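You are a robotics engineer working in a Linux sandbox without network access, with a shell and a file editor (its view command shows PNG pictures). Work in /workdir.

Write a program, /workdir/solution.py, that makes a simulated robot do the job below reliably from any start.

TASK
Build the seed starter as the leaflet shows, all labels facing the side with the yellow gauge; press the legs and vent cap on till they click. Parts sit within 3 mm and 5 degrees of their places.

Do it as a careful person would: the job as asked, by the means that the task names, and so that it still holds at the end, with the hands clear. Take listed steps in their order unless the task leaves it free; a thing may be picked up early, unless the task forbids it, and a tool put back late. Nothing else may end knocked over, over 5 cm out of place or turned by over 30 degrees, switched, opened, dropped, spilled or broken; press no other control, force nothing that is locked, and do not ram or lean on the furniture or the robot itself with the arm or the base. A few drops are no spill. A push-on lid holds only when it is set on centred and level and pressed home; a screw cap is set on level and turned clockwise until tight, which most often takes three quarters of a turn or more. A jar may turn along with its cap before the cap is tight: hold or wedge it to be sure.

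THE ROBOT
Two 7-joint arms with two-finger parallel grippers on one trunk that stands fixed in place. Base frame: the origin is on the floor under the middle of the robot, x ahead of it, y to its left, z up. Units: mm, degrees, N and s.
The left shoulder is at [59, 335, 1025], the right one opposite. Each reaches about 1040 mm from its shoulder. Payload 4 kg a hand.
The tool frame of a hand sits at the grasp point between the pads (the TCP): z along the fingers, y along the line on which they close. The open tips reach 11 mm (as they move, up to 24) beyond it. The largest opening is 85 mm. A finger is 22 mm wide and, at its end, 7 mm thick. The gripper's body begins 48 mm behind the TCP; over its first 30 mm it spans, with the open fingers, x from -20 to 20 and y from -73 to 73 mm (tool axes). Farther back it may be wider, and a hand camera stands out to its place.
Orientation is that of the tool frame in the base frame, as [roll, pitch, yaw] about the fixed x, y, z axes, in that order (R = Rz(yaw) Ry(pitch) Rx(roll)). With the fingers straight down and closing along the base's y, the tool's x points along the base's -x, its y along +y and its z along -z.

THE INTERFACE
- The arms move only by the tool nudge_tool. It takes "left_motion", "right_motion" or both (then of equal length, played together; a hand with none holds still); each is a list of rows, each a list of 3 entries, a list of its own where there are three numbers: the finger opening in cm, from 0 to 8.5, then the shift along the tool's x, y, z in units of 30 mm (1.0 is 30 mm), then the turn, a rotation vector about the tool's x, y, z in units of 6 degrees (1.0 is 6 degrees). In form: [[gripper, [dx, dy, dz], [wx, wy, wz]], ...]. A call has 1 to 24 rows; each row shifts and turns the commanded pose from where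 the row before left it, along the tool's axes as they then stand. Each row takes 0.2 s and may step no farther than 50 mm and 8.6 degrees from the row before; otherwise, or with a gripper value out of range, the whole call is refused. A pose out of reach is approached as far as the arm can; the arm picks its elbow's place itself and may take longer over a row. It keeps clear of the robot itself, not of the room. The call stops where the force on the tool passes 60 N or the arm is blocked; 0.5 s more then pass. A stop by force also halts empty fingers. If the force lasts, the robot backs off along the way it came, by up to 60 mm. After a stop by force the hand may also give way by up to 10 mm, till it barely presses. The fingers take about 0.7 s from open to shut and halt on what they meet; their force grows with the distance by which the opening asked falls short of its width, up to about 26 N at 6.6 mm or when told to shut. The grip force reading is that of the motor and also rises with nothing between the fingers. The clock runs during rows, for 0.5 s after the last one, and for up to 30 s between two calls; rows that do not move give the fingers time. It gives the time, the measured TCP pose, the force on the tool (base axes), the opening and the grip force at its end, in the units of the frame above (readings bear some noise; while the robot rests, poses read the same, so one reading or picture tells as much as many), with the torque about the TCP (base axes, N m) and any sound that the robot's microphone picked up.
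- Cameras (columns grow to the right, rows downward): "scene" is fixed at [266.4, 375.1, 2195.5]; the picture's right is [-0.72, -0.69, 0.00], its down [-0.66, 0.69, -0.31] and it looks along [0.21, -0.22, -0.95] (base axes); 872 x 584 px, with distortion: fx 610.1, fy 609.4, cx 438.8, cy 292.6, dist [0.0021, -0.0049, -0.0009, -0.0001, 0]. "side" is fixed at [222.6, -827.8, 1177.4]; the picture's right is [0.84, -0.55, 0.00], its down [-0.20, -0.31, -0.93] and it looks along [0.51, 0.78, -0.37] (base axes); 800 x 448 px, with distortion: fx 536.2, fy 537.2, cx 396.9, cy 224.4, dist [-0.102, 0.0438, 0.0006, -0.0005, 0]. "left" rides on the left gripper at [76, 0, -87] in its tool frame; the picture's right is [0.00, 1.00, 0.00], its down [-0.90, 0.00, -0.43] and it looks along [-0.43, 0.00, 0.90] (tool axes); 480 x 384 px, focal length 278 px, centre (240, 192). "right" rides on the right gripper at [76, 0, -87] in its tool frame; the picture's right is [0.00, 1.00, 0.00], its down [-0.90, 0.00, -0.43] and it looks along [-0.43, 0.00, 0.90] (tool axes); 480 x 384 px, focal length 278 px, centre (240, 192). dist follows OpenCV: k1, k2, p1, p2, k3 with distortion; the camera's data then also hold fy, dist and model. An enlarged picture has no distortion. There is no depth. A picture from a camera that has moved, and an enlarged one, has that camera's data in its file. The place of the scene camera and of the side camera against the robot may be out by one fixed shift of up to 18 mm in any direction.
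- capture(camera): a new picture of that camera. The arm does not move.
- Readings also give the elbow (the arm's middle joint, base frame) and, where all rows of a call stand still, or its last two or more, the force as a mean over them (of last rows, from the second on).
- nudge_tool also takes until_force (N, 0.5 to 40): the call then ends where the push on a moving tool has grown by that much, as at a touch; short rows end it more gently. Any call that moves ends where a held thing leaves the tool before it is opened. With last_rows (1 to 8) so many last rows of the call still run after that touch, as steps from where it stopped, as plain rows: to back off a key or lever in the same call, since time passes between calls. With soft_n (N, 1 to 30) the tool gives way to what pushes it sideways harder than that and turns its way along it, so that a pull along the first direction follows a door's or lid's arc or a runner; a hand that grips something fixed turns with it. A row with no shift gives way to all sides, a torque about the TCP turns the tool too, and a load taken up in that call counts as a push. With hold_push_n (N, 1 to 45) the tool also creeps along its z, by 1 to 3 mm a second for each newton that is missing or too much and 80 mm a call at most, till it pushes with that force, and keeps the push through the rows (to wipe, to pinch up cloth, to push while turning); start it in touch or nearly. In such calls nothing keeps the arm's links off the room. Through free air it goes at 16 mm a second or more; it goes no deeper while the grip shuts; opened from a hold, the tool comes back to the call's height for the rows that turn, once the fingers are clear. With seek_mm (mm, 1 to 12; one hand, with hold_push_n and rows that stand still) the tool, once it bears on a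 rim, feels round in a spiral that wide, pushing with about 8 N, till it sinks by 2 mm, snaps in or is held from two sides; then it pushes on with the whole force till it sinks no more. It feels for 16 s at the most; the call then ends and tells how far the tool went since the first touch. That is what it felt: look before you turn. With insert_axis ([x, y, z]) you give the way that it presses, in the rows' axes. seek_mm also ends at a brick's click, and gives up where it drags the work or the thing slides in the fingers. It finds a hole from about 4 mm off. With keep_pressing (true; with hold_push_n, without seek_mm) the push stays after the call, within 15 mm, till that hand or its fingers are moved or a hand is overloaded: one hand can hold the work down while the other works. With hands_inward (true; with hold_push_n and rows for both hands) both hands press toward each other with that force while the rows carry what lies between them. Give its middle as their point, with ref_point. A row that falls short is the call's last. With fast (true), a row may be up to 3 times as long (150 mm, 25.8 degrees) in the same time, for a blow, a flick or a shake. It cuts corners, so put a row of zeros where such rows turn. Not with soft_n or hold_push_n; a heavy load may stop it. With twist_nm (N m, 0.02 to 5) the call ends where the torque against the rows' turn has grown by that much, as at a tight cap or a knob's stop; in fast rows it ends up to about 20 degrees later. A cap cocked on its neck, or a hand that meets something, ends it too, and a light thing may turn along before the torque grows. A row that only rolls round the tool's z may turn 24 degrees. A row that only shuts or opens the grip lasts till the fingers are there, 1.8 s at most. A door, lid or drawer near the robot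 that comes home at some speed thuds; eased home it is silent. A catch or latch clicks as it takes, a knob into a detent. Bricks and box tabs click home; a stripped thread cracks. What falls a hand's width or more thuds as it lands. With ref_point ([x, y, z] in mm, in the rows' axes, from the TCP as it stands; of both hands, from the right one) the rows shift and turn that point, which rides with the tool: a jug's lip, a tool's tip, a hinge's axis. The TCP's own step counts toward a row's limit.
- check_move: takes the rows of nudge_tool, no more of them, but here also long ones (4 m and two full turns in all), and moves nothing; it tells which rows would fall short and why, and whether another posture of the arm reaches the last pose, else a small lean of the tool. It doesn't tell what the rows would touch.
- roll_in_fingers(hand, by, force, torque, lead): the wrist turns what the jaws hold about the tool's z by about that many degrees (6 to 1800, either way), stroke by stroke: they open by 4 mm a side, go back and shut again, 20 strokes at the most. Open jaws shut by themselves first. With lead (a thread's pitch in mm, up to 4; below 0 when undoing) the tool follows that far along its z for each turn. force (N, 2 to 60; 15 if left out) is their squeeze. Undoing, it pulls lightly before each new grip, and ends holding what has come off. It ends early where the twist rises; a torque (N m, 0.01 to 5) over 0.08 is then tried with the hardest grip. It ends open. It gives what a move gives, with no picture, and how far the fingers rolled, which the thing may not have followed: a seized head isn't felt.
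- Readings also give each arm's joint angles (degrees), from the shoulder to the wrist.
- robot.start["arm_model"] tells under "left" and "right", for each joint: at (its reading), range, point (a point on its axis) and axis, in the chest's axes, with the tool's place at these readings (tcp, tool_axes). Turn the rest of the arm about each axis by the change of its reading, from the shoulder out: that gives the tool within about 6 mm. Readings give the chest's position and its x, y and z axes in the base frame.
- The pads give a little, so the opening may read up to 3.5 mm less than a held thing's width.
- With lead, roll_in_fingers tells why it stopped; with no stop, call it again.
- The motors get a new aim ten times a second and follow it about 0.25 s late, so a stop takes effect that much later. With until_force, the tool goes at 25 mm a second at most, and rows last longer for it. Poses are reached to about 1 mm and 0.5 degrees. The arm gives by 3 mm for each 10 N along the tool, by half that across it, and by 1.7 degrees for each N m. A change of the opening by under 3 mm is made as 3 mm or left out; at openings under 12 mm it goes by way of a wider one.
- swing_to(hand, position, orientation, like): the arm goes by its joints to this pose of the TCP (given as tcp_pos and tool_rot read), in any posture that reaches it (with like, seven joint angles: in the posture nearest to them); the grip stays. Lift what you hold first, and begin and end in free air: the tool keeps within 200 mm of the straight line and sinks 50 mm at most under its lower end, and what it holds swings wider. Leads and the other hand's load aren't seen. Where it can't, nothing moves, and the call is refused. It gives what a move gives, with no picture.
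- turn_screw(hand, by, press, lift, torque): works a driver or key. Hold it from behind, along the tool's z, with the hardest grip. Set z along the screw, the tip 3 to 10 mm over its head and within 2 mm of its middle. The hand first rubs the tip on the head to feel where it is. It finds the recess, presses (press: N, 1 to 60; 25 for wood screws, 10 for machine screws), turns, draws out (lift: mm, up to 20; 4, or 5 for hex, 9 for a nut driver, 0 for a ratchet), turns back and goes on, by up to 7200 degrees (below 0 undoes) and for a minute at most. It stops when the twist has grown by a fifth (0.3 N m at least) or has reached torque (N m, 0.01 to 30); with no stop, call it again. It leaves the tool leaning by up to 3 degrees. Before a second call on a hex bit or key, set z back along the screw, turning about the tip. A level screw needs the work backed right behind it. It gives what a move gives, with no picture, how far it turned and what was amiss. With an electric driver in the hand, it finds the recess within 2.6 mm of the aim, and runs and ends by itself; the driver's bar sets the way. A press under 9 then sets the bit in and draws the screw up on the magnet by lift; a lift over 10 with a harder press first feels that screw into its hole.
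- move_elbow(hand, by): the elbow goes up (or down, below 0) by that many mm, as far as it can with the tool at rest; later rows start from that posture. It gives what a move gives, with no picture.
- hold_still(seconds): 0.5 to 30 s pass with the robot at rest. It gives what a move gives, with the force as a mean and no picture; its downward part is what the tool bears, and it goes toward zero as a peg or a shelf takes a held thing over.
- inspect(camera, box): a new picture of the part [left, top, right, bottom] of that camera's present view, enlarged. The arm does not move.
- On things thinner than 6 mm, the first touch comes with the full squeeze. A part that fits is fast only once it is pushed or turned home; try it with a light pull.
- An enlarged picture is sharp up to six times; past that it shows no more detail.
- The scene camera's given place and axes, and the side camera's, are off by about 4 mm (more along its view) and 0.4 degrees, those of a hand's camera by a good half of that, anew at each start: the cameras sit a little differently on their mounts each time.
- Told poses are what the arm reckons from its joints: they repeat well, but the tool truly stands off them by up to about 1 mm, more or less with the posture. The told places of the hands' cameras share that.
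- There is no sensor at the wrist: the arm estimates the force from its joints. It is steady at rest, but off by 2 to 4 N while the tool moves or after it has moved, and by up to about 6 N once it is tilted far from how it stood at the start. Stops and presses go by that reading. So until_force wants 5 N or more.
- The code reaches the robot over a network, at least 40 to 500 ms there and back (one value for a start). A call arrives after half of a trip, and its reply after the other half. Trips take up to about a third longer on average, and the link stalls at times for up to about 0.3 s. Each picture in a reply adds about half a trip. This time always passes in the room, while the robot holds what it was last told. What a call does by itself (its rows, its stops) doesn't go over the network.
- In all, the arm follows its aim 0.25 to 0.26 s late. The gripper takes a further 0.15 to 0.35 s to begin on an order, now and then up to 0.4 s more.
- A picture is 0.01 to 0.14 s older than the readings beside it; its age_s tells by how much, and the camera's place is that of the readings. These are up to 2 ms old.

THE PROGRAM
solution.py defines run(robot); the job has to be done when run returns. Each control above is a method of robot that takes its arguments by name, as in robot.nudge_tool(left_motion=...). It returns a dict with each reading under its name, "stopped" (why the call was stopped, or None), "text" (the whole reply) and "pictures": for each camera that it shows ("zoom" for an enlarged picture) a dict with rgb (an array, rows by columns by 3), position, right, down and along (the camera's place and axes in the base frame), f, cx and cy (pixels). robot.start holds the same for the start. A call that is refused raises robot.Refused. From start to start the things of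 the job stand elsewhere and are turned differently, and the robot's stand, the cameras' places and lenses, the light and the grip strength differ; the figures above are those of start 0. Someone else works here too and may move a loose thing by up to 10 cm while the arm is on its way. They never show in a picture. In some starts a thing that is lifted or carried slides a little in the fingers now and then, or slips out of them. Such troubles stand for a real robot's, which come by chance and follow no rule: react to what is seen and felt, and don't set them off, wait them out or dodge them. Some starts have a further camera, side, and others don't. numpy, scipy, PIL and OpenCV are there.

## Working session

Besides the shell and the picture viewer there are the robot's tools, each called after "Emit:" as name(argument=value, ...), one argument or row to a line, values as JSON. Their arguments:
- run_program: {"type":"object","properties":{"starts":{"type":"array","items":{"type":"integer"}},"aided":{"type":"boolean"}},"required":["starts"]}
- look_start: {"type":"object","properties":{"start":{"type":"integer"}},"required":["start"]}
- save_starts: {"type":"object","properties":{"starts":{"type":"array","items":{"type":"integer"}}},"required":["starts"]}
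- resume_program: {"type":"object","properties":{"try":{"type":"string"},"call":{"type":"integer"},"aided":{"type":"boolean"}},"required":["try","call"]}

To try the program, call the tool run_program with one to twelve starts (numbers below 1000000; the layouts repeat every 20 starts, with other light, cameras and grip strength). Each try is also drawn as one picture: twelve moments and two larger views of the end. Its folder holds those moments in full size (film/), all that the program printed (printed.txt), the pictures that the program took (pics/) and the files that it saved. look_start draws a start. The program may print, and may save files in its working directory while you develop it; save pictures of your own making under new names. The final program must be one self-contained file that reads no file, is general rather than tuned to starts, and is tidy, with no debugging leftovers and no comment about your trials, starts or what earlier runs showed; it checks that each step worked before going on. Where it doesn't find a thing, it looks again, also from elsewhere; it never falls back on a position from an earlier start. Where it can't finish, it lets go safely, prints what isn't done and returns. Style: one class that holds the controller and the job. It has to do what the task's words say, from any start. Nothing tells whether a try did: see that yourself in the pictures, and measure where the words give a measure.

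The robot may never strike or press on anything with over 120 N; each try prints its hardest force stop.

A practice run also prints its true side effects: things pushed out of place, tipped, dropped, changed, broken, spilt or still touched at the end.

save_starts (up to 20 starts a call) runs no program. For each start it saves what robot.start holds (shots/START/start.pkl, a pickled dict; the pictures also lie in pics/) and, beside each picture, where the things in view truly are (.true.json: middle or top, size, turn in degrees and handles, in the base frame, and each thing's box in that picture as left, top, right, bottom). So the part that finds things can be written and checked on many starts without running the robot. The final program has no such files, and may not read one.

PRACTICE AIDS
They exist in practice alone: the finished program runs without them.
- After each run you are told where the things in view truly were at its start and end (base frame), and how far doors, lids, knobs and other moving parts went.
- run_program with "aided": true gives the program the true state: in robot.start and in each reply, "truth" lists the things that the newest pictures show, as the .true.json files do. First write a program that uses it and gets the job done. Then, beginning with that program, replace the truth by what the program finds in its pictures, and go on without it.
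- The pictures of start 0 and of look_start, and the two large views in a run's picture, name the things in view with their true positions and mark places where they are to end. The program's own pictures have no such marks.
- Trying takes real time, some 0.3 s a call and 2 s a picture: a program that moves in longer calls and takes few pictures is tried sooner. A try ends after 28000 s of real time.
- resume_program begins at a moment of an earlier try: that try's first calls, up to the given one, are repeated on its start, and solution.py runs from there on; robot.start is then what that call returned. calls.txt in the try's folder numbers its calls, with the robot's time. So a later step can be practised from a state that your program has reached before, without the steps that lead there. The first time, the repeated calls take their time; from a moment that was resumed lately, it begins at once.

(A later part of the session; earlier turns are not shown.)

```bash
cd /workdir && cat src/60_skills.py
```

```text
    # ------------------------------------------------------------------------- looking closely

    def viewpoint(self, hand, tool, thing):
        """A clear pose over a tool pose from which the hand's camera sees most of a thing."""
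        load = self.load[hand]
        options = []
        for rise, ahead, aside in product((0, 30, 60), (0, -35, 35, -70), (0, -35, 35)):
            shift = carried(upright((0, 0, 0), self.heading(hand, tool)), (ahead, aside, 0))
            pose = self.within_reach(hand, raised(self.aloft(hand, shifted(tool, shift)), rise))
            if load:
                load.thing.pose = pose @ load.hold
            view = self.view_from(hand, pose, load.width if load else 85)
            points = carried(thing.pose, SHAPES[thing.kind].points)
            seen = self.in_sight(view, points[::2], self.screens(thing)).mean()
            options.append((np.hypot(ahead, aside) / 600 + pose[2, 3] / (300 if load else 1000)
                            - seen + min(self.strain(hand, pose), 20) / 40, len(options), pose))
        return min(options)[2]

    def refit(self, picture, thing, *spreads, pivot=None):
        """Corrects a thing's pose by a picture, by a wider spread only if that fits far better.

        Returns the score of the fit, or 0 if none convinces.
        """
        guess, least, best = thing.pose, CONVINCING.get(thing.kind, 0.55), 0
        for spread in spreads:
            pose, score = self.fit([picture], thing.kind, guess, spread, pivot,
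                                   self.screens(thing))
            if score > least:
                thing.pose, least, best = pose, score - 0.04, score
            least += 0.12
            if least > 0.95:
                break
        return best

    def picture_of(self, hand, thing, margin=12):
        return self.close_up(hand, carried(thing.pose, SHAPES[thing.kind].points), margin)

    def confirm(self, hand, thing):
        """Makes sure of a loose thing's place and of its neighbours' before the hand goes down."""
        picture = self.picture_of(hand, thing, 55)
        if thing.slot:
            rack = self.loose("rack")[0]
            if not self.refit(picture, rack, (2, 3, 0.5, 0.4, 0.2, 1)):
                self.forget(rack)
                return False
            self.fill_rack(rack)
            return self.fit([picture], thing.kind, thing.pose, spread_of(thing.kind),
                            screens=self.screens(thing))[1] > 0.4
        for other in self.standing():
            if other.loose and other is not thing and not other.exact and self.gap(
                    carried(thing.pose, SHAPES[thing.kind].points), [other]).min() < 60:
                other.exact = self.refit(picture, other, spread_of(other.kind)) > 0
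        thing.exact = self.refit(picture, thing, spread_of(thing.kind)) > 0
        if thing.exact:
            self.orient([picture], thing)
        return thing.exact

    def check_load(self, hand):
        """Measures how the load really sits in the fingers, unless they hide it."""
        load, tool = self.load[hand], self.tool(hand)
        thing, pivot = load.thing, tool @ load.pivot
        self.require(self.holds(hand), f"keeping hold of the {thing.kind}")
        thing.pose = guess = tool @ load.hold
        picture = self.picture_of(hand, thing)
        # A pot shows too little of a slight tilt, and hangs as it was taken.
        tilt = 0.1 if thing.kind == "pot" else 1
        best = self.refit(picture, thing, (1, 0.3, 1, 0.5 * tilt, 1.2 * tilt, 0.7),
                          (2, 0.3, 2, 0.5 * tilt, 4 * tilt, 1), (6, 0.3, 6, 0.5, 12, 2),
                          pivot=pivot)
        # After a poor fit it may have slid and swung far; a label seen edge-on would not tell.
        if best < 0.8 and load.width > 5:
            for sink, swing in product((0, 10), range(-24, 25, 8)):
                slid = pivot @ pose_at((0, 0, -sink), (0, swing, 0))
                pose, score = self.fit([picture], thing.kind, slid @ inverse(pivot) @ guess,
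                                       (3, 0.3, 4, 0.5, 4, 1), slid, self.screens(thing))
                if score > max(best, 0.93):
                    thing.pose, best = pose, score
        load.hold = inverse(tool) @ thing.pose

    # ------------------------------------------------------------------------- handling things

    def holds(self, hand):
        load = self.load[hand]
        return bool(load) and max(load.width - 5, 1) < self.opening(hand) < load.width + 4

    def take_hold(self, hand, thing, hold):
        """Shuts the fingers on a thing; they centre it between them."""
        before = self.grip[hand]
        self.set_grip(hand, 0)
        slip = (inverse(self.tool(hand)) @ thing.pose @ hold.tool)[:3, 3] * (1, 0, 1)
        place = pose_at(slip) @ inverse(hold.tool)
        self.load[hand] = Record(thing=thing, hold=place, pivot=place @ hold.pivot,
                                 width=hold.width, origin=thing.pose, slot=thing.slot)
        if not self.holds(hand):
            self.load[hand] = None
            self.set_grip(hand, before)
        self.require(self.load[hand], f"gripping the {thing.kind}")
        thing.slot, thing.stray, self.tried = None, False, []

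    def let_go(self, hand, play=6):
        load = self.load[hand]
        self.set_grip(hand, max(load.width + play, 12))
        load.thing.pose = self.tool(hand) @ load.hold
        self.load[hand] = None

    def rise(self, hand):
        self.aim[hand] = self.tool(hand)
        return self.glide(hand, self.aloft(hand, self.aim[hand]), pace=30)

    def review(self, thing, plan, seat):
        """Takes a close look at a thing; returns the plan as that look leaves it."""
        self.give_way(plan.hand)
        self.open_wide(plan.hand)
        self.travel(plan.hand, self.viewpoint(plan.hand, thing.pose @ plan.grasp.tool, thing))
        self.require(self.confirm(plan.hand, thing), f"finding the {thing.kind} at its place")
        plan, _ = self.route([thing], seat)
        self.require(plan, f"finding a grasp on the {thing.kind}")
        return plan

    def pick(self, thing, plan):
        """Goes down round a thing, grips it and lifts it."""
        hand, tool = plan.hand, thing.pose @ plan.grasp.tool
        up = unit(UP - tool[2, 1] * tool[:3, 1])
        top = carried(thing.pose, SHAPES[thing.kind].points)[:, 2].max()
        tips = carried(tool, hand_points(round(plan.grasp.width))[0])[:, 2].min()
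        above = shifted(tool, up * (max(top - tips, 0) + 12) / up[2])
        self.give_way(hand)
        self.tried.append(tool)
        self.require(self.travel(hand, self.aloft(hand, above)), f"reaching the {thing.kind}")
        self.set_grip(hand, max(plan.grasp.width + plan.play, 12))
        # Under the deck the finger tips may land on one of its slats.
        spare = 9 if thing.kind == "deck" else 3
        clear = self.glide(hand, above, pace=30) and self.feel_down(
            hand, shifted(tool, up * 2 * plan.grasp.flat), 2 if plan.grasp.flat else 4, up) < spare
        self.require(clear, f"getting the fingers round the {thing.kind}")
        if plan.grasp.flat:
            self.feel_down(hand, shifted(tool, -7 * up), 0.6, up)
            self.follow(hand, [shifted(self.tool(hand), -3 * up)])
        self.take_hold(hand, thing, plan.grasp)
        self.require(self.rise(hand) and self.holds(hand), f"lifting the {thing.kind}")

    def touch(self, thing, plan):
        """Sets the finger tips on a thing."""
        hand, tool = plan.hand, thing.pose @ plan.grasp.tool
        self.give_way(hand)
        self.set_grip(hand, plan.grasp.width)
        self.require(self.travel(hand, raised(tool, 22)), f"reaching the {thing.kind}")
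        self.feel_down(hand, raised(tool, -6))

    def drag(self, thing, plan):
        """Draws a flat thing along under a light push of the finger tips."""
        self.tried.append(thing.pose @ plan.grasp.tool)
        self.touch(thing, plan)
        start, shift = raised(self.tool(plan.hand), -2.5), (plan.seat - thing.pose)[:3, 3]
        self.follow(plan.hand, [shifted(start, shift * share) for share in np.linspace(0, 1, 16)])
        self.rise(plan.hand)
        thing.pose, thing.stray = plan.seat, False

    def hand_over(self, giver, plan):
        """Holds a slender thing out over the tray, top up, for the other hand to take."""
        taker, load = plan.hand, self.load[giver]
        thing = load.thing
        point = np.minimum(self.tray.pose[:3, 3], (640, np.inf, np.inf))
        lean = np.sign(load.hold[0, 2]) * (45 + plan.grasp.lean / 2)
        tool = self.above_all(giver, tool_pose(point, -90 * HANDS[giver] * np.sign(lean), lean))
        self.require(self.carry(giver, tool), f"carrying the {thing.kind}")
        self.check_load(giver)
        towards = azimuth(-load.hold[2, :3])
        spin = towards if thing.kind == "leg" else 180 * round(towards / 180)
        load.hold = load.hold @ upright((0, 0, 0), spin)
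        thing.pose = self.tool(giver) @ load.hold
        goal = thing.pose @ plan.grasp.tool
        self.grip[taker] = 40.0
        self.require(self.travel(taker, goal @ pose_at((0, 0, -60))) and self.glide(
            taker, goal, pace=12) and self.holds(giver), f"reaching for the {thing.kind}")
        self.take_hold(taker, thing, plan.grasp)
        self.let_go(giver, 16)
        self.glide(giver, tool @ pose_at((0, 0, -80)), pace=25)
        self.park(giver)

    @staticmethod
    def settle(thing, step):
        """Notes a seated thing's place and turn as seen, but upright and at its seat's height."""
        top = carried(thing.pose, (0, 0, SHAPES[thing.kind].height))
        turn = turn_of(inverse(step.seat) @ thing.pose)[2] if SHAPES[thing.kind].turns else 0
        thing.pose = upright((*top[:2], step.seat[2, 3]),
                             azimuth(step.seat[:3, 0]) + wrapped(2 * turn) / 2)

    @staticmethod
    def seat_of(step):
        """Where a step's part belongs, given where the parts under it were last seen."""
        moves = [base.thing.pose @ inverse(base.seat) for base in step.bases]
        return np.mean(moves, 0) @ step.seat if moves else step.seat

    def sight_bases(self, hand, step):
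        """Looks at what a part is to stand on, with the hand that is to set it there."""
        points = np.vstack([carried(base.thing.pose, SHAPES[base.kind].points)
                            for base in step.bases])
        picture = self.close_up(hand, points, 7)
        moves, unseen = [], []
        for base in step.bases:
            before = base.thing.pose
            if step.kind == "dome":
                # Through the dome the deck is best told by the white pins of its legs.
                pose, score = self.fit([picture], "pins", before, (2, 2, 0.3, 0.2, 0.2, 0.7))
                base.thing.pose = pose if score > 0.55 else before
            else:
                self.refit(picture, base.thing, (1.5, 1.5, 0.3, 0.2, 0.2, 0.5))
            if base.thing.pose is before:
                unseen.append(base.thing)
            else:
                self.settle(base.thing, base)
                moves.append((base.thing.pose - before)[:3, 3])
        for thing in unseen if moves else ():
            thing.pose = shifted(thing.pose, np.mean(moves, 0))

    @staticmethod
    def corner_first(seat, goal, side):
        """The dome's way into the deck's rim: a corner, then the near edge, then all the rest."""
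        corner = seat @ pose_at((-75, 116 * side, 0))
        # How far the corner is drawn in along x and y, and how far the dome is tipped towards it.
        stages = [(4.5, 6, 3, 4.5), (4.5, -2, 3, 4.5), (4.5, -2, 0, 4.5), (4.5, 0, 0, 4.5),
                  (-3.5, 0, 0, 4.5), (-3.5, 0, 0, 0), (0, 0, 0, 0)]
        return [corner @ pose_at((x, -side * y, 1), (-side * roll, -pitch, 0))
                @ inverse(corner) @ goal for pair in zip(stages, stages[1:])
                for x, y, roll, pitch in np.linspace(*pair, 6)]

    def lower_load(self, hand, step, spin, drop=0.0):
        """Brings the load down on a seat, aiming anew each time that it catches on something."""
        load, kind = self.load[hand], step.kind
        slotted = kind in LABEL_ORDER and tilt_of(step.seat) < 45
        entry = ENTRY[kind] - drop if step.bases or slotted else 5
        wide, side = 7 if kind in LABEL_ORDER else 1.5, HANDS[hand]
        for nudge in ((0, 0), (0, 0), (0, wide), (0, -wide), (1.5, 0), (-1.5, 0)):
            goal = self.seat_of(step) @ spin @ inverse(load.hold)
            view = (self.viewpoint(hand, goal, step.bases[0].thing) if len(step.bases) == 1
                    else self.aloft(hand, goal))
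            self.require(self.carry(hand, view), f"carrying the {kind}")
            self.check_load(hand)
            if step.bases:
                self.sight_bases(hand, step)
            seat = shifted(self.seat_of(step), (*nudge, drop))
            goal = seat @ spin @ inverse(load.hold)
            first, *rest = (self.corner_first(seat, goal, side) if kind == "dome" and step.bases
                            else [goal])
            over = self.aloft(hand, first)
            lead = self.way(hand, self.aim[hand], raised(over, max(
                self.aim[hand][2, 3] - over[2, 3], 0)), 30)
            self.require(self.glide(hand, raised(first, entry + 15), lead=lead, pace=30),
                         f"bringing the {kind} down")
            pace, beyond, short = 2.5 if entry > 20 else 1.2, 0 if drop else 5, np.inf
            if not rest or (self.feel_down(hand, first, pace) < 3.5 and self.follow(hand, rest)):
                short = self.feel_down(hand, raised(goal, -beyond), pace) - beyond
            self.require(self.holds(hand), f"keeping hold of the {kind}")
            if short < SLACK[kind] or self.clicked:
                return
            self.rise(hand)
            side = -side
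        raise RuntimeError(f"fitting the {kind} in")

    def set_down(self, hand, place):
        """Puts the load down in a clear place."""
        thing = self.load[hand].thing
        self.lower_load(hand, Record(kind=thing.kind, seat=place, bases=[]), np.eye(4))
        self.let_go(hand)
        thing.pose = place
        self.rise(hand)
        if on_edge(thing):
            self.forget(thing)

    def press(self, hand):
        """Pushes straight down in stages till there is a click, then eases off."""
        start = self.aim[hand] = self.tool(hand)
        for _ in range(9):
            if self.clicked or self.force(hand)[2] > 33:
                break
            stage = (start - self.tool(hand))[:3, 3] * (1, 1, 0) - 3 * UP
            self.follow(hand, [shifted(self.aim[hand], stage * share) for share in (0.5, 1)])
        self.follow(hand, [raised(self.tool(hand), -1)])

    def tap(self, thing):
        """Presses home with the finger tips a part that stands on its seat without a click."""
        height, opening = CLICKING[thing.kind]
        plan = self.plan(thing, [grasp((0, 0, height), heading, lean, opening) for lean in LEANS
                                 for heading in range(0, 360, 15)], None)
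        self.require(plan, f"reaching the {thing.kind} to press it")
        self.touch(thing, plan)
        self.press(plan.hand)
        self.rise(plan.hand)
        return plan.hand

    def nearest_seat(self, thing, step):
        return min(self.like_seats(thing, self.seat_of(step)),
                   key=lambda seat: np.linalg.norm(seat - thing.pose))

    def sits(self, thing, step):
        """Whether a thing stands on a step's seat."""
        model, miss = SHAPES[thing.kind], inverse(self.nearest_seat(thing, step)) @ thing.pose
        middle = UP * model.height / 2
        return (np.linalg.norm((carried(miss, middle) - middle)[:2]) < 3.5
                and (carried(miss, model.points) - model.points)[:, 2].max()
                < (3.2 if thing.kind == "dome" else 4.2)
                and np.linalg.norm(turn_of(miss)[:2 + bool(model.turns)]) < 4.5)

    def check_seat(self, hand, thing, step):
        """Looks at a thing that was let go, and ticks its step off if it has clicked or sits."""
        thing.pose = self.nearest_seat(thing, step)
        self.open_wide(hand)
        self.travel(hand, self.viewpoint(hand, self.aim[hand], thing))
        seen = self.refit(self.picture_of(hand, thing), thing, (1.5, 1.5, 2, 1.5, 1.5, 1.5),
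                          (4, 4, 5, 4, 4, 4))
        self.require(seen or self.clicked, f"seeing the {thing.kind} on its seat")
        if self.clicked or self.sits(thing, step):
            self.tick_off(thing, step)

    def tick_off(self, thing, step):
        self.settle(thing, step)
        thing.loose, step.thing = False, thing

    # --------------------------------------------------------------------------------- the job

    def loose(self, kind):
        return [thing for thing in self.things if thing.kind == kind and thing.loose]

    def unload(self, hand):
        """Sets down what is in a hand, where it came from or where there is room, if it can."""
        load = self.load[hand]
        self.give_way(hand)
        self.rise(hand)
        places = [load.origin] if load.slot or load.thing.kind == "deck" else self.rests(load.thing)
        hold = Record(tool=inverse(load.hold), width=load.width, cost=0)
        plan = places and self.plan(load.thing, [hold], places, [hand], fetch=False)
        try:
            self.require(plan, "finding room")
            self.set_down(hand, plan.seat)
            load.thing.slot = load.slot
            return True
        except RuntimeError:
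            if self.opening(hand) > 1:
                tool = self.tool(hand)
                self.feel_down(hand, raised(tool, self.table - self.lowest(hand, tool)), 3)
            return False

    def recover(self):
        """Gets both hands empty and clear; tells whether a load was set down in a known place."""
        known = False
        for hand in sorted(HANDS, key=lambda hand: bool(self.load[hand])):
            if self.load[hand]:
                self.set_grip(hand, 0)
                known = self.opening(hand) > 1 and self.unload(hand)
            if self.load[hand]:
                self.let_go(hand)
            self.rise(hand)
        return known

    def bring(self, thing, plan, step):
        """Fetches a part and seats it, or moves it to where it can be taken better."""
        seat = self.seat_of(step)
        if not thing.stray:
            plan = self.review(thing, plan, seat)
        if plan.move == "drag":
            self.drag(thing, plan)
            return
        self.pick(thing, plan)
        if plan.move == "aside":
            self.set_down(plan.hand, plan.seat)
            return
        if plan.taker:
            self.hand_over(plan.hand, plan.taker)
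            plan = plan.taker
        hand = plan.hand
        self.lower_load(hand, step, inverse(seat) @ plan.seat, plan.drop)
        if step.kind in CLICKING:
            self.press(hand)
        self.let_go(hand)
        self.rise(hand)
        if step.kind in CLICKING and not self.clicked:
            thing.pose = self.nearest_seat(thing, step)
            hand = self.tap(thing)
        self.check_seat(hand, thing, step)

    def try_step(self, step):
        """Makes one move towards a step; parts that have strayed go first."""
        self.search(step.kind)
        parts = self.loose(step.kind)
        suspects, self.clicked = parts, False
        try:
            for thing in parts:
                if thing.stray and self.sits(thing, step):
                    if step.kind in CLICKING:
                        self.check_seat(self.tap(thing), thing, step)
                    else:
                        self.tick_off(thing, step)
                    return
            plan, thing = self.route([each for each in parts if each.stray], self.seat_of(step))
            if not plan:
                plan, thing = self.route(parts, self.seat_of(step))
            self.require(plan, f"finding a {step.kind} that can be taken")
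            suspects = [thing]
            self.bring(thing, plan, step)
        except (RuntimeError, self.robot.Refused):
            for thing in () if self.recover() else suspects:
                self.forget(thing)
            raise

    def persist(self, action, done, tries, trouble):
        """Repeats an action till its end is reached, and raises the last trouble if it is not."""
        for _ in range(tries):
            try:
                action()
            except (RuntimeError, self.robot.Refused) as error:
                trouble = error
            if done():
                return
        raise RuntimeError(trouble)

    def install(self, step):
        self.persist(lambda: self.try_step(step), lambda: step.thing, 12,
                     f"seating the {step.kind}")

    def leaflet(self):
        """The steps in their order, each with its part, its seat and the steps under it."""
        def step(kind, place, level, bases=()):
            return Record(kind=kind, seat=self.tray.pose @ pose_at((*place, level)), bases=bases,
                          thing=None)
        pegs = [step("peg", place, 0) for place in PEG_PLACES]
        for peg in pegs:
            peg.thing = part("peg", peg.seat, loose=False)
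            self.things.append(peg.thing)
        legs = [step("leg", place, TRAY_FLOOR, [peg]) for place, peg in zip(PEG_PLACES, pegs)]
        deck = step("deck", (0, 0), DECK_LEVEL, legs)
        pots = [step("pot", place, TRAY_FLOOR, [deck]) for place in POT_PLACES]
        labels = [step(kind, place, TRAY_FLOOR + SLOT_FLOOR, [pot])
                  for kind, place, pot in zip(2 * LABEL_ORDER, POT_PLACES, pots)]
        dome = step("dome", (0, 0), DECK_LEVEL + DECK_PLATE, [deck])
        cap = step("cap", (0, 0), DECK_LEVEL + DECK_PLATE + CAP_LEVEL, [dome])
        return [*legs, deck, *pots, *labels, dome, cap]

    def prepare(self):
        """Finds the tray and all that lies about it."""
        self.find_tray()
        self.steps = self.leaflet()
        self.survey()
        self.read_rack()
        for kind in dict.fromkeys(step.kind for step in self.steps):
            self.search(kind)
        # The frame of slats that the deck lies on stays behind and takes up as much room as a tray.
        self.shunned = [part("tray", raised(deck.pose, -13)) for deck in self.loose("deck")]

    def build(self):
        """Does the job, or else stops with empty hands and tells what is left."""
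        try:
            self.persist(self.prepare, lambda: self.steps, 3, "finding the tray")
            for step in self.steps:
                if not step.thing:
                    self.install(step)
        except RuntimeError as trouble:
            left = ", ".join(step.kind for step in self.steps if not step.thing) or "any part"
            print(f"Failed in {trouble}. Not in place: {left}.")
        for hand in HANDS:
            self.park(hand)


def run(robot):
    SeedStarterBuilder(robot).build()
```

```bash
cd /workdir && cat src/40_vision.py src/45_survey.py
```

```text
    # ------------------------------------------------------------------------------- pictures

    def unpack(self, shot, camera):
        """A picture with its camera's pose as corrected by the calibration."""
        told = np.eye(4)
        told[:3] = np.c_[shot["right"], shot["down"], shot["along"], shot["position"]]
        picture = Record(rgb=cv2.GaussianBlur(np.asarray(shot["rgb"], np.float32), (0, 0), 0.6),
                         focal=np.array([shot["f"], shot.get("fy", shot["f"])]),
                         centre=np.array([shot["cx"], shot["cy"]]) - 0.5,
                         camera=camera, told=told, screens=[])
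        if camera in HANDS:
            # The readings and the pictures tell a hand's place with a steady offset between them.
            offset = (told @ inverse(CAMERA_MOUNT) - self.tool(camera))[:3, 3]
            self.offset[camera] = 0.7 * self.offset.get(camera, offset) + 0.3 * offset
            told[:3, 3] -= self.offset[camera]
            picture.pose = told @ self.camera_error[camera]
            picture.screens = hand_screens(told @ inverse(CAMERA_MOUNT), self.opening(camera))
        else:
            picture.pose = self.camera_error[camera] @ told
        return picture

    def capture(self, camera):
        return self.unpack(self.robot.capture(camera=camera)["pictures"][camera], camera)

    def enlarge(self, camera, low, high):
        reply = self.robot.inspect(camera=camera, box=[int(round(v)) for v in (*low, *high)])
        return self.unpack(reply["pictures"]["zoom"], camera)

    def close_up(self, hand, points, margin=6.0):
        """The hand camera's picture, enlarged to the part that shows the points."""
        view = self.view_from(hand, self.tool(hand), self.opening(hand))
        pixels, depth = self.project(view, points)
        size = np.array(view.rgb.shape[1::-1])
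        pad = margin * view.focal[0] / np.median(depth)
        low, high = np.clip([pixels.min(0) - pad, pixels.max(0) + pad], 0, size)
        half = size / 2 * np.clip(((high - low) / size).max(), 1 / 6, 1)
        if half[0] > 0.45 * size[0]:
            return self.capture(hand)
        middle = np.clip((low + high) / 2, half, size - half)
        return self.enlarge(hand, middle - half, middle + half)

    def view_from(self, hand, tool, opening):
        """The geometry of the picture that a hand would take at a pose."""
        view = Record(**vars(self.lens[hand]))
        view.pose = tool @ CAMERA_MOUNT @ self.camera_error[hand]
        view.screens = hand_screens(tool, opening)
        return view

    @staticmethod
    def project(picture, points):
        seen = (points - picture.pose[:3, 3]) @ picture.pose[:3, :3]
        depth = np.maximum(seen[..., 2], 1.0)
        return seen[..., :2] / depth[..., None] * picture.focal + picture.centre, depth

    @staticmethod
    def sample(picture, pixels):
        pixels = pixels.astype(np.float32)
        return cv2.remap(picture.rgb, pixels[..., 0], pixels[..., 1], cv2.INTER_LINEAR,
                         borderMode=cv2.BORDER_REPLICATE)

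    def in_sight(self, picture, points, screens=()):
        """Which points lie in the picture and behind none of the screens' boxes."""
        pixels, _ = self.project(picture, points)
        seen = ((pixels > 3) & (pixels < np.array(picture.rgb.shape[1::-1]) - 4)).all(-1)
        for pose, boxes in list(screens) + picture.screens:
            local = inverse(pose)
            eye = carried(local, picture.pose[:3, 3])
            seen &= crossing(boxes + np.repeat((-0.8, 0.8), 3), eye,
                             carried(local, points) - eye) > 1
        return seen

    # -------------------------------------------------------------- fitting models to edges

    def outline(self, picture, kind, pose, screens=()):
        """Visible points of a thing's outlines (own frame), their normals and their pieces."""
        edges = SHAPES[kind].edges
        pixels = [self.project(picture, carried(pose, piece.points))[0] for piece in edges]
        corners = [cv2.convexHull(each.astype(np.float32), returnPoints=False)[:, 0]
                   for each in pixels]
        eye = carried(inverse(pose), picture.pose[:3, 3])
        sides = []
        for each, index in zip(pixels, corners):
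            run = each[np.roll(index, -1)] - each[index]
            length = np.linalg.norm(run, axis=1) + 1e-9
            sides.append((each[index], np.c_[run[:, 1], -run[:, 0]] / length[:, None], length))
        points, normals, pieces = [np.zeros((0, 3))], [np.zeros((0, 2))], [np.zeros(0, int)]
        for number, (piece, index) in enumerate(zip(edges, corners)):
            aloft = eye - piece.points[-1]
            if piece.facing and aloft[2] < 0.5 * np.linalg.norm(aloft):
                continue
            _, normal, length = sides[number]
            way = np.r_[0, np.cumsum(length)]
            stops = np.arange(1.0, way[-1], np.clip(way[-1] / 160, 2, 12))
            side = np.searchsorted(way, stops) - 1
            share = ((stops - way[side]) / length[side])[:, None]
            point = ((1 - share) * piece.points[index][side]
                     + share * piece.points[np.roll(index, -1)][side])
            pixel = self.project(picture, carried(pose, point))[0]
            keep = np.ones(len(point), bool)
            for other in (*piece.within, *piece.beyond):
                start, outward, _ = sides[other]
                inside = (((pixel[:, None] - start) * outward).sum(-1) < 0).all(1)
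                keep &= inside == (other in piece.within)
            points.append(point[keep])
            normals.append(normal[side][keep])
            pieces.append(np.full(keep.sum(), number))
        points, normals, pieces = np.vstack(points), np.vstack(normals), np.concatenate(pieces)
        seen = self.in_sight(picture, carried(pose, points), screens)
        return points[seen], normals[seen], pieces[seen]

    def profiles(self, picture, kind, pose, pivot, screens, reach):
        """Colours and edge strengths across the outline, and how it moves with the pose."""
        points, normals, pieces = self.outline(picture, kind, pose, screens)
        if len(points) < 4:
            return None
        world = carried(pose, points)
        pixels, depth = self.project(picture, world)
        scale = picture.focal[0] / np.median(depth)
        half = int(np.ceil(reach * scale)) + 7
        across = np.arange(-half, half + 1.0)
        line = pixels[:, None] + normals[:, None] * across[:, None]
        along = np.c_[-normals[:, 1], normals[:, 0]][:, None]
        colours = np.mean([self.sample(picture, line + along * k) for k in (-2, -1, 0, 1, 2)], 0)
        logs = np.log(colours + 8)
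        drop = np.zeros_like(logs)
        drop[:, 2:-2] = (logs[:, :-4] + logs[:, 1:-3] - logs[:, 3:-1] - logs[:, 4:]) / 2
        strength = np.zeros(drop.shape[:2])
        for number in np.unique(pieces):
            tints = SHAPES[kind].edges[number].tints
            strength[pieces == number] = (drop[pieces == number] @ tints).max(-1)
        local = carried(inverse(pivot), world)
        slopes = np.stack([
            ((self.project(picture, carried(pivot @ pose_at(step[:3], step[3:]), local))[0]
              - pixels) * normals).sum(1) for step in np.eye(6) * 0.01], 1) / 0.01
        return Record(colours=colours, strength=np.maximum(strength, 0), slopes=slopes,
                      half=half, scale=scale)

    @staticmethod
    def edge_places(cut, window):
        """Offsets of the edges next to the outline, where inner and outer colour mix evenly."""
        across = np.arange(-cut.half, cut.half + 1)
        rows = np.arange(len(cut.strength))
        nearness = np.exp(-0.5 * (across / window) ** 2) * (abs(across) <= cut.half - 4)
        peak = (np.sqrt(cut.strength) * nearness).argmax(1)
        peak = np.clip(peak, 4, 2 * cut.half - 4)
        patch = cut.colours[rows[:, None], peak[:, None] + np.arange(-3, 4)]
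        change = patch[:, 0] - patch[:, -1]
        steps = np.maximum((-np.diff(patch, axis=1) * change[:, None]).sum(-1), 0) ** 2 + 1e-6
        offsets = across[peak] + steps @ np.arange(-2.5, 3) / steps.sum(1)
        return offsets, np.clip(cut.strength[rows, peak], 0, 1)

    def fit(self, pictures, kind, guess, spread, pivot=None, screens=()):
        """The pose of a thing from its outlines, with the share of them that really show.

        `spread` tells how far the guess may be out: three shifts and three turns about the
        axes of `pivot`, which are by default the base's, through the thing's middle.
        """
        spread = np.array(spread, float)
        if pivot is None:
            pivot = upright(carried(guess, (0, 0, SHAPES[kind].height / 2)))
        hold = inverse(pivot) @ guess
        size = np.linalg.norm(carried(hold, SHAPES[kind].points), axis=1).max()
        reach = 2 * np.hypot(spread[:3].max(), size * np.radians(spread[3:].max()))
        draws = np.random.default_rng(0).normal(size=(1500, 6))
        change, score = np.zeros(6), 0.0
        for stage, share in enumerate((1, 0.5, 0.2, 0.1, 0.05, 0, 0, 0)):
            here = pivot @ pose_at(change[:3], change[3:])
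            cuts = [self.profiles(picture, kind, here @ hold, here, screens,
                                  max(reach * share, 1.5)) for picture in pictures]
            cuts = [cut for cut in cuts if cut]
            if not cuts:
                return guess, 0.0
            if stage < 3:
                trials = np.vstack([np.zeros(6), draws * spread * share])
                merit = sum(self.support(cut, trials, reach * share / 12) for cut in cuts)
                merit = merit / len(cuts) - 0.008 * (((change + trials) / spread) ** 2).sum(1)
                change = change + trials[merit.argmax()]
                continue
            found = [self.edge_places(cut, max(reach * share, 0.5) * cut.scale + 1.5)
                     for cut in cuts]
            offsets, weights = (np.concatenate(each) for each in zip(*found))
            slopes = np.vstack([cut.slopes for cut in cuts])
            noise = np.concatenate([np.full(len(cut.slopes), 0.4 + 0.08 * cut.scale)
                                    for cut in cuts])
            step = np.zeros(6)
            for slack in (4, 2, 1, 1):
                miss = (offsets - slopes @ step) / noise
                trust = 0.25 * weights ** 2 / (1 + (miss / slack) ** 2) / noise ** 2
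                step = np.linalg.solve(slopes.T * trust @ slopes + np.diag(spread ** -2.0),
                                       slopes.T * trust @ offsets - change / spread ** 2)
            change = change + step
            score = ((weights > 0.3) & (abs(miss) < 2.5)).sum() / max(len(miss), 25)
        return pivot @ pose_at(change[:3], change[3:]) @ hold, float(score)

    @staticmethod
    def support(cut, trials, blur):
        """Mean edge strength under the outline for each trial change of the pose."""
        width = 2 * int(blur * cut.scale) + 1
        strength = cv2.dilate(np.tanh(cut.strength).astype(np.float32), np.ones((1, width)))
        strength = cv2.blur(strength, (width, 1))
        index = np.clip(np.rint(cut.slopes @ trials.T).astype(int) + cut.half, 0, 2 * cut.half)
        return np.take_along_axis(strength, index, 1).mean(0)

    # --------------------------------------------------------------------- finding loose things

    def top_view(self, pictures, area, height):
        """The pictures laid out on a level plane, at 2 mm a cell; NaN where none shows it."""
        grid = np.stack(np.meshgrid(np.arange(area[0], area[2], 2.0),
                                    np.arange(area[1], area[3], 2.0), [height]), -1)[:, :, 0]
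        colours = np.full(grid.shape, np.nan, np.float32)
        for picture in pictures:
            pixels, depth = self.project(picture, grid)
            seen = ((pixels > 1) & (pixels < np.array(picture.rgb.shape[1::-1]) - 2)).all(-1)
            blur = picture.focal[0] / np.median(depth) * 0.8
            smooth = Record(rgb=cv2.GaussianBlur(picture.rgb, (0, 0), blur))
            colours[seen] = self.sample(smooth, pixels)[seen]
        return np.log(colours + 8)

    @staticmethod
    def table_colour(logs):
        """The commonest light colour of a top view."""
        logs = logs[np.isfinite(logs[..., 0])]
        light = logs.mean(1)
        return np.median(logs[light > np.percentile(light, 70) - 0.25], axis=0)

    def spot(self, pictures, area, kinds):
        """Likely poses of things of these kinds in an area of the table, best first."""
        views = {height: self.top_view(pictures, area, self.table + height)
                 for height in {0}.union(*(SIGHTS[kind].heights for kind in kinds))}
        if np.isfinite(views[0]).sum() < 3000:
            return {kind: [] for kind in kinds}
        table = self.table_colour(views[0])
        spots = {}
        for kind in kinds:
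            mask = np.ones(views[0].shape[:2], np.float32)
            for height in SIGHTS[kind].heights:
                red, green, blue = np.moveaxis(views[height] - table, -1, 0)
                mask *= SIGHTS[kind].colour(red - green, blue - (red + green) / 2,
                                            (red + green + blue) / 3)
            spots[kind] = [(area[0] + 2 * column, area[1] + 2 * row, yaw)
                           for row, column, yaw in self.matches(mask, kind)]
        return spots

    @staticmethod
    def matches(mask, kind):
        """Cells and yaws at which a thing's plan fills the mask and its surroundings do not."""
        look = SIGHTS[kind]
        radius = max(np.linalg.norm(plan, axis=1).max() for plan in look.plan)
        half = int(radius / 2) + 6
        yaws = np.arange(0, look.period, 6 if radius > 60 else 15)
        best, best_yaw = np.full(mask.shape, -1, np.float32), np.zeros(mask.shape)
        for yaw in yaws:
            stencil = np.zeros((2 * half + 1, 2 * half + 1), np.float32)
            for plans, value in ((look.plan, 1), (look.holes, 0)):
                for plan in plans:
                    corners = (carried(upright((0, 0, 0), yaw), plan)[:, :2] / 2 + half) * 16
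                    cv2.fillConvexPoly(stencil, corners.astype(np.int32), value, shift=4)
            around = (cv2.dilate(stencil, np.ones((9, 9))) - cv2.dilate(stencil, np.ones((3, 3))))
            match = cv2.filter2D(mask, -1, stencil / stencil.sum() - 0.8 * around / around.sum(),
                                 borderType=cv2.BORDER_CONSTANT)
            best_yaw[match > best] = yaw
            best = np.maximum(best, match)
        found = []
        while best.max() > look.least and len(found) < COUNTS[kind] + 3:
            row, column = np.unravel_index(best.argmax(), best.shape)
            found.append((row, column, best_yaw[row, column]))
            cv2.circle(best, (int(column), int(row)), int(radius * 0.35), -1, -1)
        return found

    def recognise(self, pictures, kind, spot):
        """A thing of this kind at a spot of the table, with the score of its outlines."""
< truncated lines 272-277 >
...x((self.fit(pictures, kind, guess, spread_of(kind)) for guess in guesses),
                          key=lambda found: found[1])
        if kind == "pot":
            pose = self.along_slot(pictures, pose)
        return part(kind, pose, score=score)

    def orient(self, pictures, thing):
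        """Settles what a thing's outlines leave open about the way that it is turned."""
        roll = wrapped(2 * azimuth(thing.pose[2, :3])) / 2
        if thing.kind == "pot":
            thing.pose = self.along_slot(pictures, thing.pose)
        elif thing.kind == "cap":
            thing.pose = self.holes_on_top(pictures, thing.pose)
        elif thing.kind in LABEL_ORDER and 45 < tilt_of(thing.pose) < 135 and abs(roll) < 12:
            # So slight a roll is an error of sight, and so is a place under the table's top.
            pose = thing.pose @ upright((0, 0, 0), roll)
            thing.pose = raised(pose, max(self.table + 1 - middle_of(thing)[2], 0))

    def along_slot(self, pictures, pose):
        """A pot's pose, turned so that its dark slot lies along its y axis."""
        line = np.c_[np.zeros(8), [-9, -8, -7, -6, 6, 7, 8, 9], np.full(8, 57.0)]

        def lightness(turned):
            points = carried(turned, line)
            return sum(np.log(self.sample(picture, self.project(picture, points)[0][None])
                              + 8).mean() for picture in pictures
                       if self.in_sight(picture, carried(pose, [(0, 0, 57)]))[0])
        return min((pose, pose @ upright((0, 0, 0), 90)), key=lightness)

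    def holes_on_top(self, pictures, pose):
        """A cap's pose, overturned if its holes show on its foot or are missing from its top."""
        height = SHAPES["cap"].height
        other = overturned(pose, height)

        def speckle(face):
            points, total = carried(face, ring(10, height)), 0
            for picture in pictures:
                facing = unit(picture.pose[:3, 3] - points[0]) @ face[:3, 2]
                light = np.log(self.sample(picture, self.project(picture, points)[0][None]) + 8)
                if facing > 0.3 and self.in_sight(picture, points).all():
                    total += facing * (abs(np.diff(light[0, :, 1])).mean() - 0.2)
            return total
        return max((pose, other), key=speckle)

    def standing(self):
        """All known things that are in no hand."""
        held = [load.thing for load in self.load.values() if load]
        return [thing for thing in self.things if not any(thing is each for each in held)]

    def screens(self, thing):
        """What may hide a thing from a camera; of the dome only the chimney does."""
        return [(other.pose, SHAPES[other.kind].boxes[-1 if other.kind == "dome" else 0:])
                for other in self.things
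                if other is not thing and np.linalg.norm(other.pose - thing.pose) < 300]

    def views(self, hands, point, distance):
        """Hands with poses and their strain, clear of all things, that look at a point."""
        distance += self.summit() - self.table - CHIMNEY_TOP
        tools = np.array([tool_pose(point, heading, lean) @ pose_at(
            -carried(CAMERA_MOUNT, (0, -0.15 * distance, distance)))
            for heading in range(-180, 180, 15) for lean in (0, 12, 25, 38, 50)])
        return [(hand, tool, cost) for hand in hands
                for cost, tool in zip(self.strain(hand, tools), tools)
                if cost < 3 and self.aloft(hand, tool)[2, 3] < tool[2, 3] + 5]

    def look_from(self, hand, tool, points):
        """Takes an empty hand to a pose and gives its picture of some points."""
        self.give_way(hand)
        self.grip[hand] = 85.0
        self.travel(hand, tool)
        return self.close_up(hand, points, 0)

    def sight_tray(self, hand):
        """Pictures of the tray from several sides, each with the pegs and their pixels."""
        arm = azimuth(self.tray.pose[:3, 3] - self.shoulder[hand])
        pegs = np.array([(x, y, 13.6) for x, y in PEG_PLACES])
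        sightings = []
        for turn, lean in ((0, 25), (-55, 25), (-100, 0), (55, 25), (100, 0)):
            guess = self.tray.pose
            options = self.views([hand], guess[:3, 3], 285)
            self.require(options, "reaching over the tray")
            _, tool, _ = min(options, key=lambda option: option[2] + (
                (self.heading(hand, option[1]) - arm - turn) / 15) ** 2
                + ((180 - tilt_of(option[1]) - lean) / 20) ** 2)
            picture = self.look_from(hand, tool, carried(guess, ring(250, 0)))
            spots = self.spot([picture], np.tile(guess[:2, 3], 2) + (-200, -240, 200, 240),
                              ["tray"])["tray"]
            if not spots:
                continue
            pose = self.recognise([picture], "tray", spots[0]).pose
            pose, score = self.fit([picture], "tray", pose, (2, 2, 5, 0.4, 0.4, 1))
            if pose[:3, 0] @ guess[:3, 0] < 0:
                pose = pose @ upright((0, 0, 0), 180)
            if score > 0.6:
                self.tray.pose = upright(pose[:3, 3], turn_of(pose)[2])
                seen = pegs[self.in_sight(picture, carried(pose, pegs))]
                sightings.append((picture, seen, self.project(picture, carried(pose, seen))[0]))
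        self.require(len(sightings) > 2, "finding the tray")
        self.note_white([each[0] for each in sightings])
        return sightings

    def sight_pads(self, pictures):
        """A hand camera's view of its own pads, with points on them and their pixels."""
        views = [Record(**{**vars(picture), "pose": CAMERA_MOUNT, "told": CAMERA_MOUNT,
                           "screens": [(np.eye(4), SHAPES["pads"].boxes)]}) for picture in pictures]
        pose, score = self.fit(views, "pads", np.eye(4), (2.5, 2.5, 2.5, 0.2, 0.2, 0.4), np.eye(4))
        self.require(score > 0.4, "seeing the fingers")
        points = np.array(list(product((-10, 10), (-43, 43), [7])))
        return views[0], points, self.project(views[0], carried(pose, points))[0]

    def calibrate(self):
        """Finds the tray's pose, the table's height and how each hand's camera sits."""
        trays = {hand: self.sight_tray(hand) for hand in HANDS}
        pads = [self.sight_pads([each[0] for each in trays[hand]]) for hand in HANDS]

        def miss(picture, points, pixels):
            picture.pose = picture.told @ self.camera_error[picture.camera]
            return self.project(picture, points)[0] - pixels

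        def misses(values):
            self.table = values[2]
            self.tray.pose = upright(values[:3], values[3])
            errors = values[4:].reshape(2, 2, 3)
            self.camera_error.update(zip(HANDS, (pose_at(*error) for error in errors)))
            found = [errors / [[2.3], [0.25]]] + [miss(*each) / 0.4 for each in pads]
            for picture, pegs, pixels in trays["left"] + trays["right"]:
                # The arm's own error shifts a whole picture, which tells less than its shape.
                off = miss(picture, carried(self.tray.pose, pegs), pixels)
                found.append((off - 0.7 * off.mean(0)) / 0.5)
            return np.concatenate([each.ravel() for each in found])
        first = np.r_[self.tray.pose[:3, 3], turn_of(self.tray.pose)[2], np.zeros(12)]
        misses(least_squares(misses, first, loss="soft_l1").x)

    def gauge_side(self, pictures, tray):
        """The tray's pose, turned so that the yellow gauge lies towards its -x."""
        def yellowness(pose):
            middle = carried(pose, (-100, 0, 0))
            view = self.top_view(pictures, np.tile(middle[:2], 2) + (-25, -25, 25, 25),
                                 self.table + 25)
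            return np.nansum(np.maximum(view[..., 1] - view[..., 2] - 0.6, 0))
        return max((tray, tray @ upright((0, 0, 0), 180)), key=yellowness)

    def bench(self):
        """The part of the table that the job takes up."""
        return np.tile(self.tray.pose[:2, 3], 2) + (-260, -660, 400, 660)

    def scene_pictures(self):
        """The scene camera's view of the bench in enlarged pieces."""
        for hand in HANDS:
            self.park(hand)
        whole = self.capture("scene")
        area = self.bench()
        grid = np.array([(x, y, self.table) for x in np.linspace(*area[::2], 12)
                         for y in np.linspace(*area[1::2], 24)])
        pixels, depth = self.project(whole, grid[self.in_sight(whole, grid)])
        size = np.array(whole.rgb.shape[1::-1])
        tile = size * min(whole.focal[0] / np.median(depth), 1.0)
        low, high = np.maximum(pixels.min(0) - 8, 0), np.minimum(pixels.max(0) + 8, size)
        counts = np.maximum(np.ceil((high - low - tile) / (0.92 * tile)), 0).astype(int) + 1
        corners = [np.minimum(corner, size - tile)
                   for corner in product(*map(np.linspace, low, high - tile, counts))]
        return [self.enlarge("scene", corner, corner + tile) for corner in corners
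                if ((pixels > corner) & (pixels < corner + tile)).all(1).sum() > 2]

    def find_tray(self):
        """Locates the tray and makes all three cameras agree about it."""
        for hand in HANDS:
            self.park(hand)
        whole = self.capture("scene")
        area = (250, -500, 1050, 500)
        spots = self.spot([whole], area, ["tray"])["tray"]
        for point in product((550, 750), (-150, 150), [self.table]):
            spots = spots or self.spot(self.look_round(point, 300, 1), area, ["tray"])["tray"]
        self.require(spots, "finding the tray")
        seen = upright((*spots[0][:2], self.table), wrapped(2 * spots[0][2]) / 2)
        self.tray = part("tray", seen, loose=False)
        self.things = [self.tray]
        self.calibrate()
        for hand in HANDS:
            self.park(hand)
        pixels, _ = self.project(whole, carried(seen, oblong(140, 180, 0)))
        close = [self.enlarge("scene", np.maximum(pixels.min(0), 0), pixels.max(0))]
        for spread in ((7, 7, 12, 0.3, 0.3, 3), (1, 1, 8, 0.2, 0.2, 0.5)):
            seen, _ = self.fit(close, "tray", seen, spread)
        self.camera_error["scene"] = self.tray.pose @ inverse(seen)
        close[0].pose = self.camera_error["scene"] @ close[0].told
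        self.tray.pose = self.gauge_side(close, self.tray.pose)
        self.note_white(close)

    def note_white(self, pictures):
        """Notes how the table round the tray shows in a camera, as a standard for colours."""
        area = np.tile(self.tray.pose[:2, 3], 2) + (-190, -280, 150, 280)
        self.white[pictures[0].camera] = self.table_colour(
            self.top_view(pictures, area, self.table))

    def has_room(self, thing):
        """Whether a thing's core is clear of all other known things."""
        corners = SHAPES[thing.kind].corners.reshape(-1, 3)
        core = 0.5 * (corners + corners.mean(0))
        points = carried(raised(thing.pose, SINKAGE), [*core, core.mean(0)])
        return self.gap(points, self.standing()).min() > 0

    def take_stock(self, pictures, area, kinds):
        """Adds the loose things that the pictures show and that are not known yet."""
        for kind, spots in self.spot(pictures, area, kinds).items():
            missing = self.missing(kind)
            found = [self.recognise(pictures, kind, spot) for spot in spots if missing]
            for thing in sorted(found, key=lambda thing: -thing.score):
                if missing and thing.score > SIGHTS[kind].sure and self.has_room(thing):
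                    self.things.append(thing)
                    missing -= 1

    def missing(self, kind):
        return COUNTS[kind] - sum(thing.kind == kind for thing in self.things)

    def forget(self, thing):
        """Takes a thing off the list, and with the rack the labels in it."""
        self.things = [other for other in self.things
                       if other is not thing and not (thing.kind == "rack" and other.slot)]
        self.trail[thing.kind] = thing

    def survey(self):
        """Finds the loose things with the scene camera and forgets those that are gone."""
        pictures = self.scene_pictures()
        for thing in self.standing():
            if thing.loose and thing.kind in SIGHTS and not thing.stray:
                pose, score = self.fit(pictures, thing.kind, thing.pose, spread_of(thing.kind),
                                       screens=self.screens(thing))
                if score < SIGHTS[thing.kind].sure:
                    self.forget(thing)
                elif np.linalg.norm(pose - thing.pose) > 2.2 * spread_of(thing.kind)[0]:
                    thing.pose, thing.exact = pose, False
        self.take_stock(pictures, self.bench(), [kind for kind in SIGHTS if kind != "tray"])
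        return pictures

    def read_rack(self):
        """Looks at the rack and notes which label stands in which of its slots."""
        if self.missing("rack"):
            return
        rack = self.loose("rack")[0]

        def awkwardness(tool, cost):
            slant = np.degrees(np.arcsin((tool @ CAMERA_MOUNT)[:3, 2] @ rack.pose[:3, 0]))
            return cost + ((abs(slant) - 30) / 8) ** 2 + 4 * (tool[:3, 1] @ rack.pose[:3, 0]) ** 2
        options = self.views(HANDS, carried(rack.pose, (0, 0, 50)), 270)
        if not options:
            return
        hand, tool, _ = min(options, key=lambda option: awkwardness(*option[1:]))
        picture = self.look_from(hand, tool, carried(rack.pose, skin([box(33, 126, 0, 95)], 500)))
        if not self.refit(picture, rack, (5, 7, 0.5, 0.2, 0.2, 2)):
            self.forget(rack)
            return
        self.things = [thing for thing in self.things if not thing.slot]
        self.fill_rack(rack)
        for place in RACK_PLACES:
            foot = rack.pose @ pose_at((0, place, RACK_FLOOR))
            face = carried(foot, list(product([0], (-7, -6, 6, 7), (50, 60, 70))))
            red, green, blue = np.median(np.log(self.sample(
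                picture, self.project(picture, face)[0][None]) + 8)[0], axis=0)
            tints = red - green - 0.5, green - blue - 0.55, blue - red - 0.2
            kind = LABEL_ORDER[np.argmax(tints)]
            _, score = self.fit([picture], kind, foot, (1.5, 2, 0.5, 1, 2, 2),
                                screens=[(rack.pose, SHAPES["rack"].boxes)])
            if score > 0.7 and self.missing(kind) and self.gap(
                    carried(foot, [(0, 0, 60)]), self.standing())[0] > 8:
                self.things.append(part(kind, foot, exact=True, slot=place))

    def fill_rack(self, rack):
        """Labels in the rack go by their slots, since they lean till they are gripped."""
        rack.pose = upright((*middle_of(rack)[:2], self.table),
                            wrapped(2 * azimuth(rack.pose[:3, 0])) / 2)
        for label in self.things:
            if label.slot:
                label.pose = rack.pose @ pose_at((0, label.slot, RACK_FLOOR))
```

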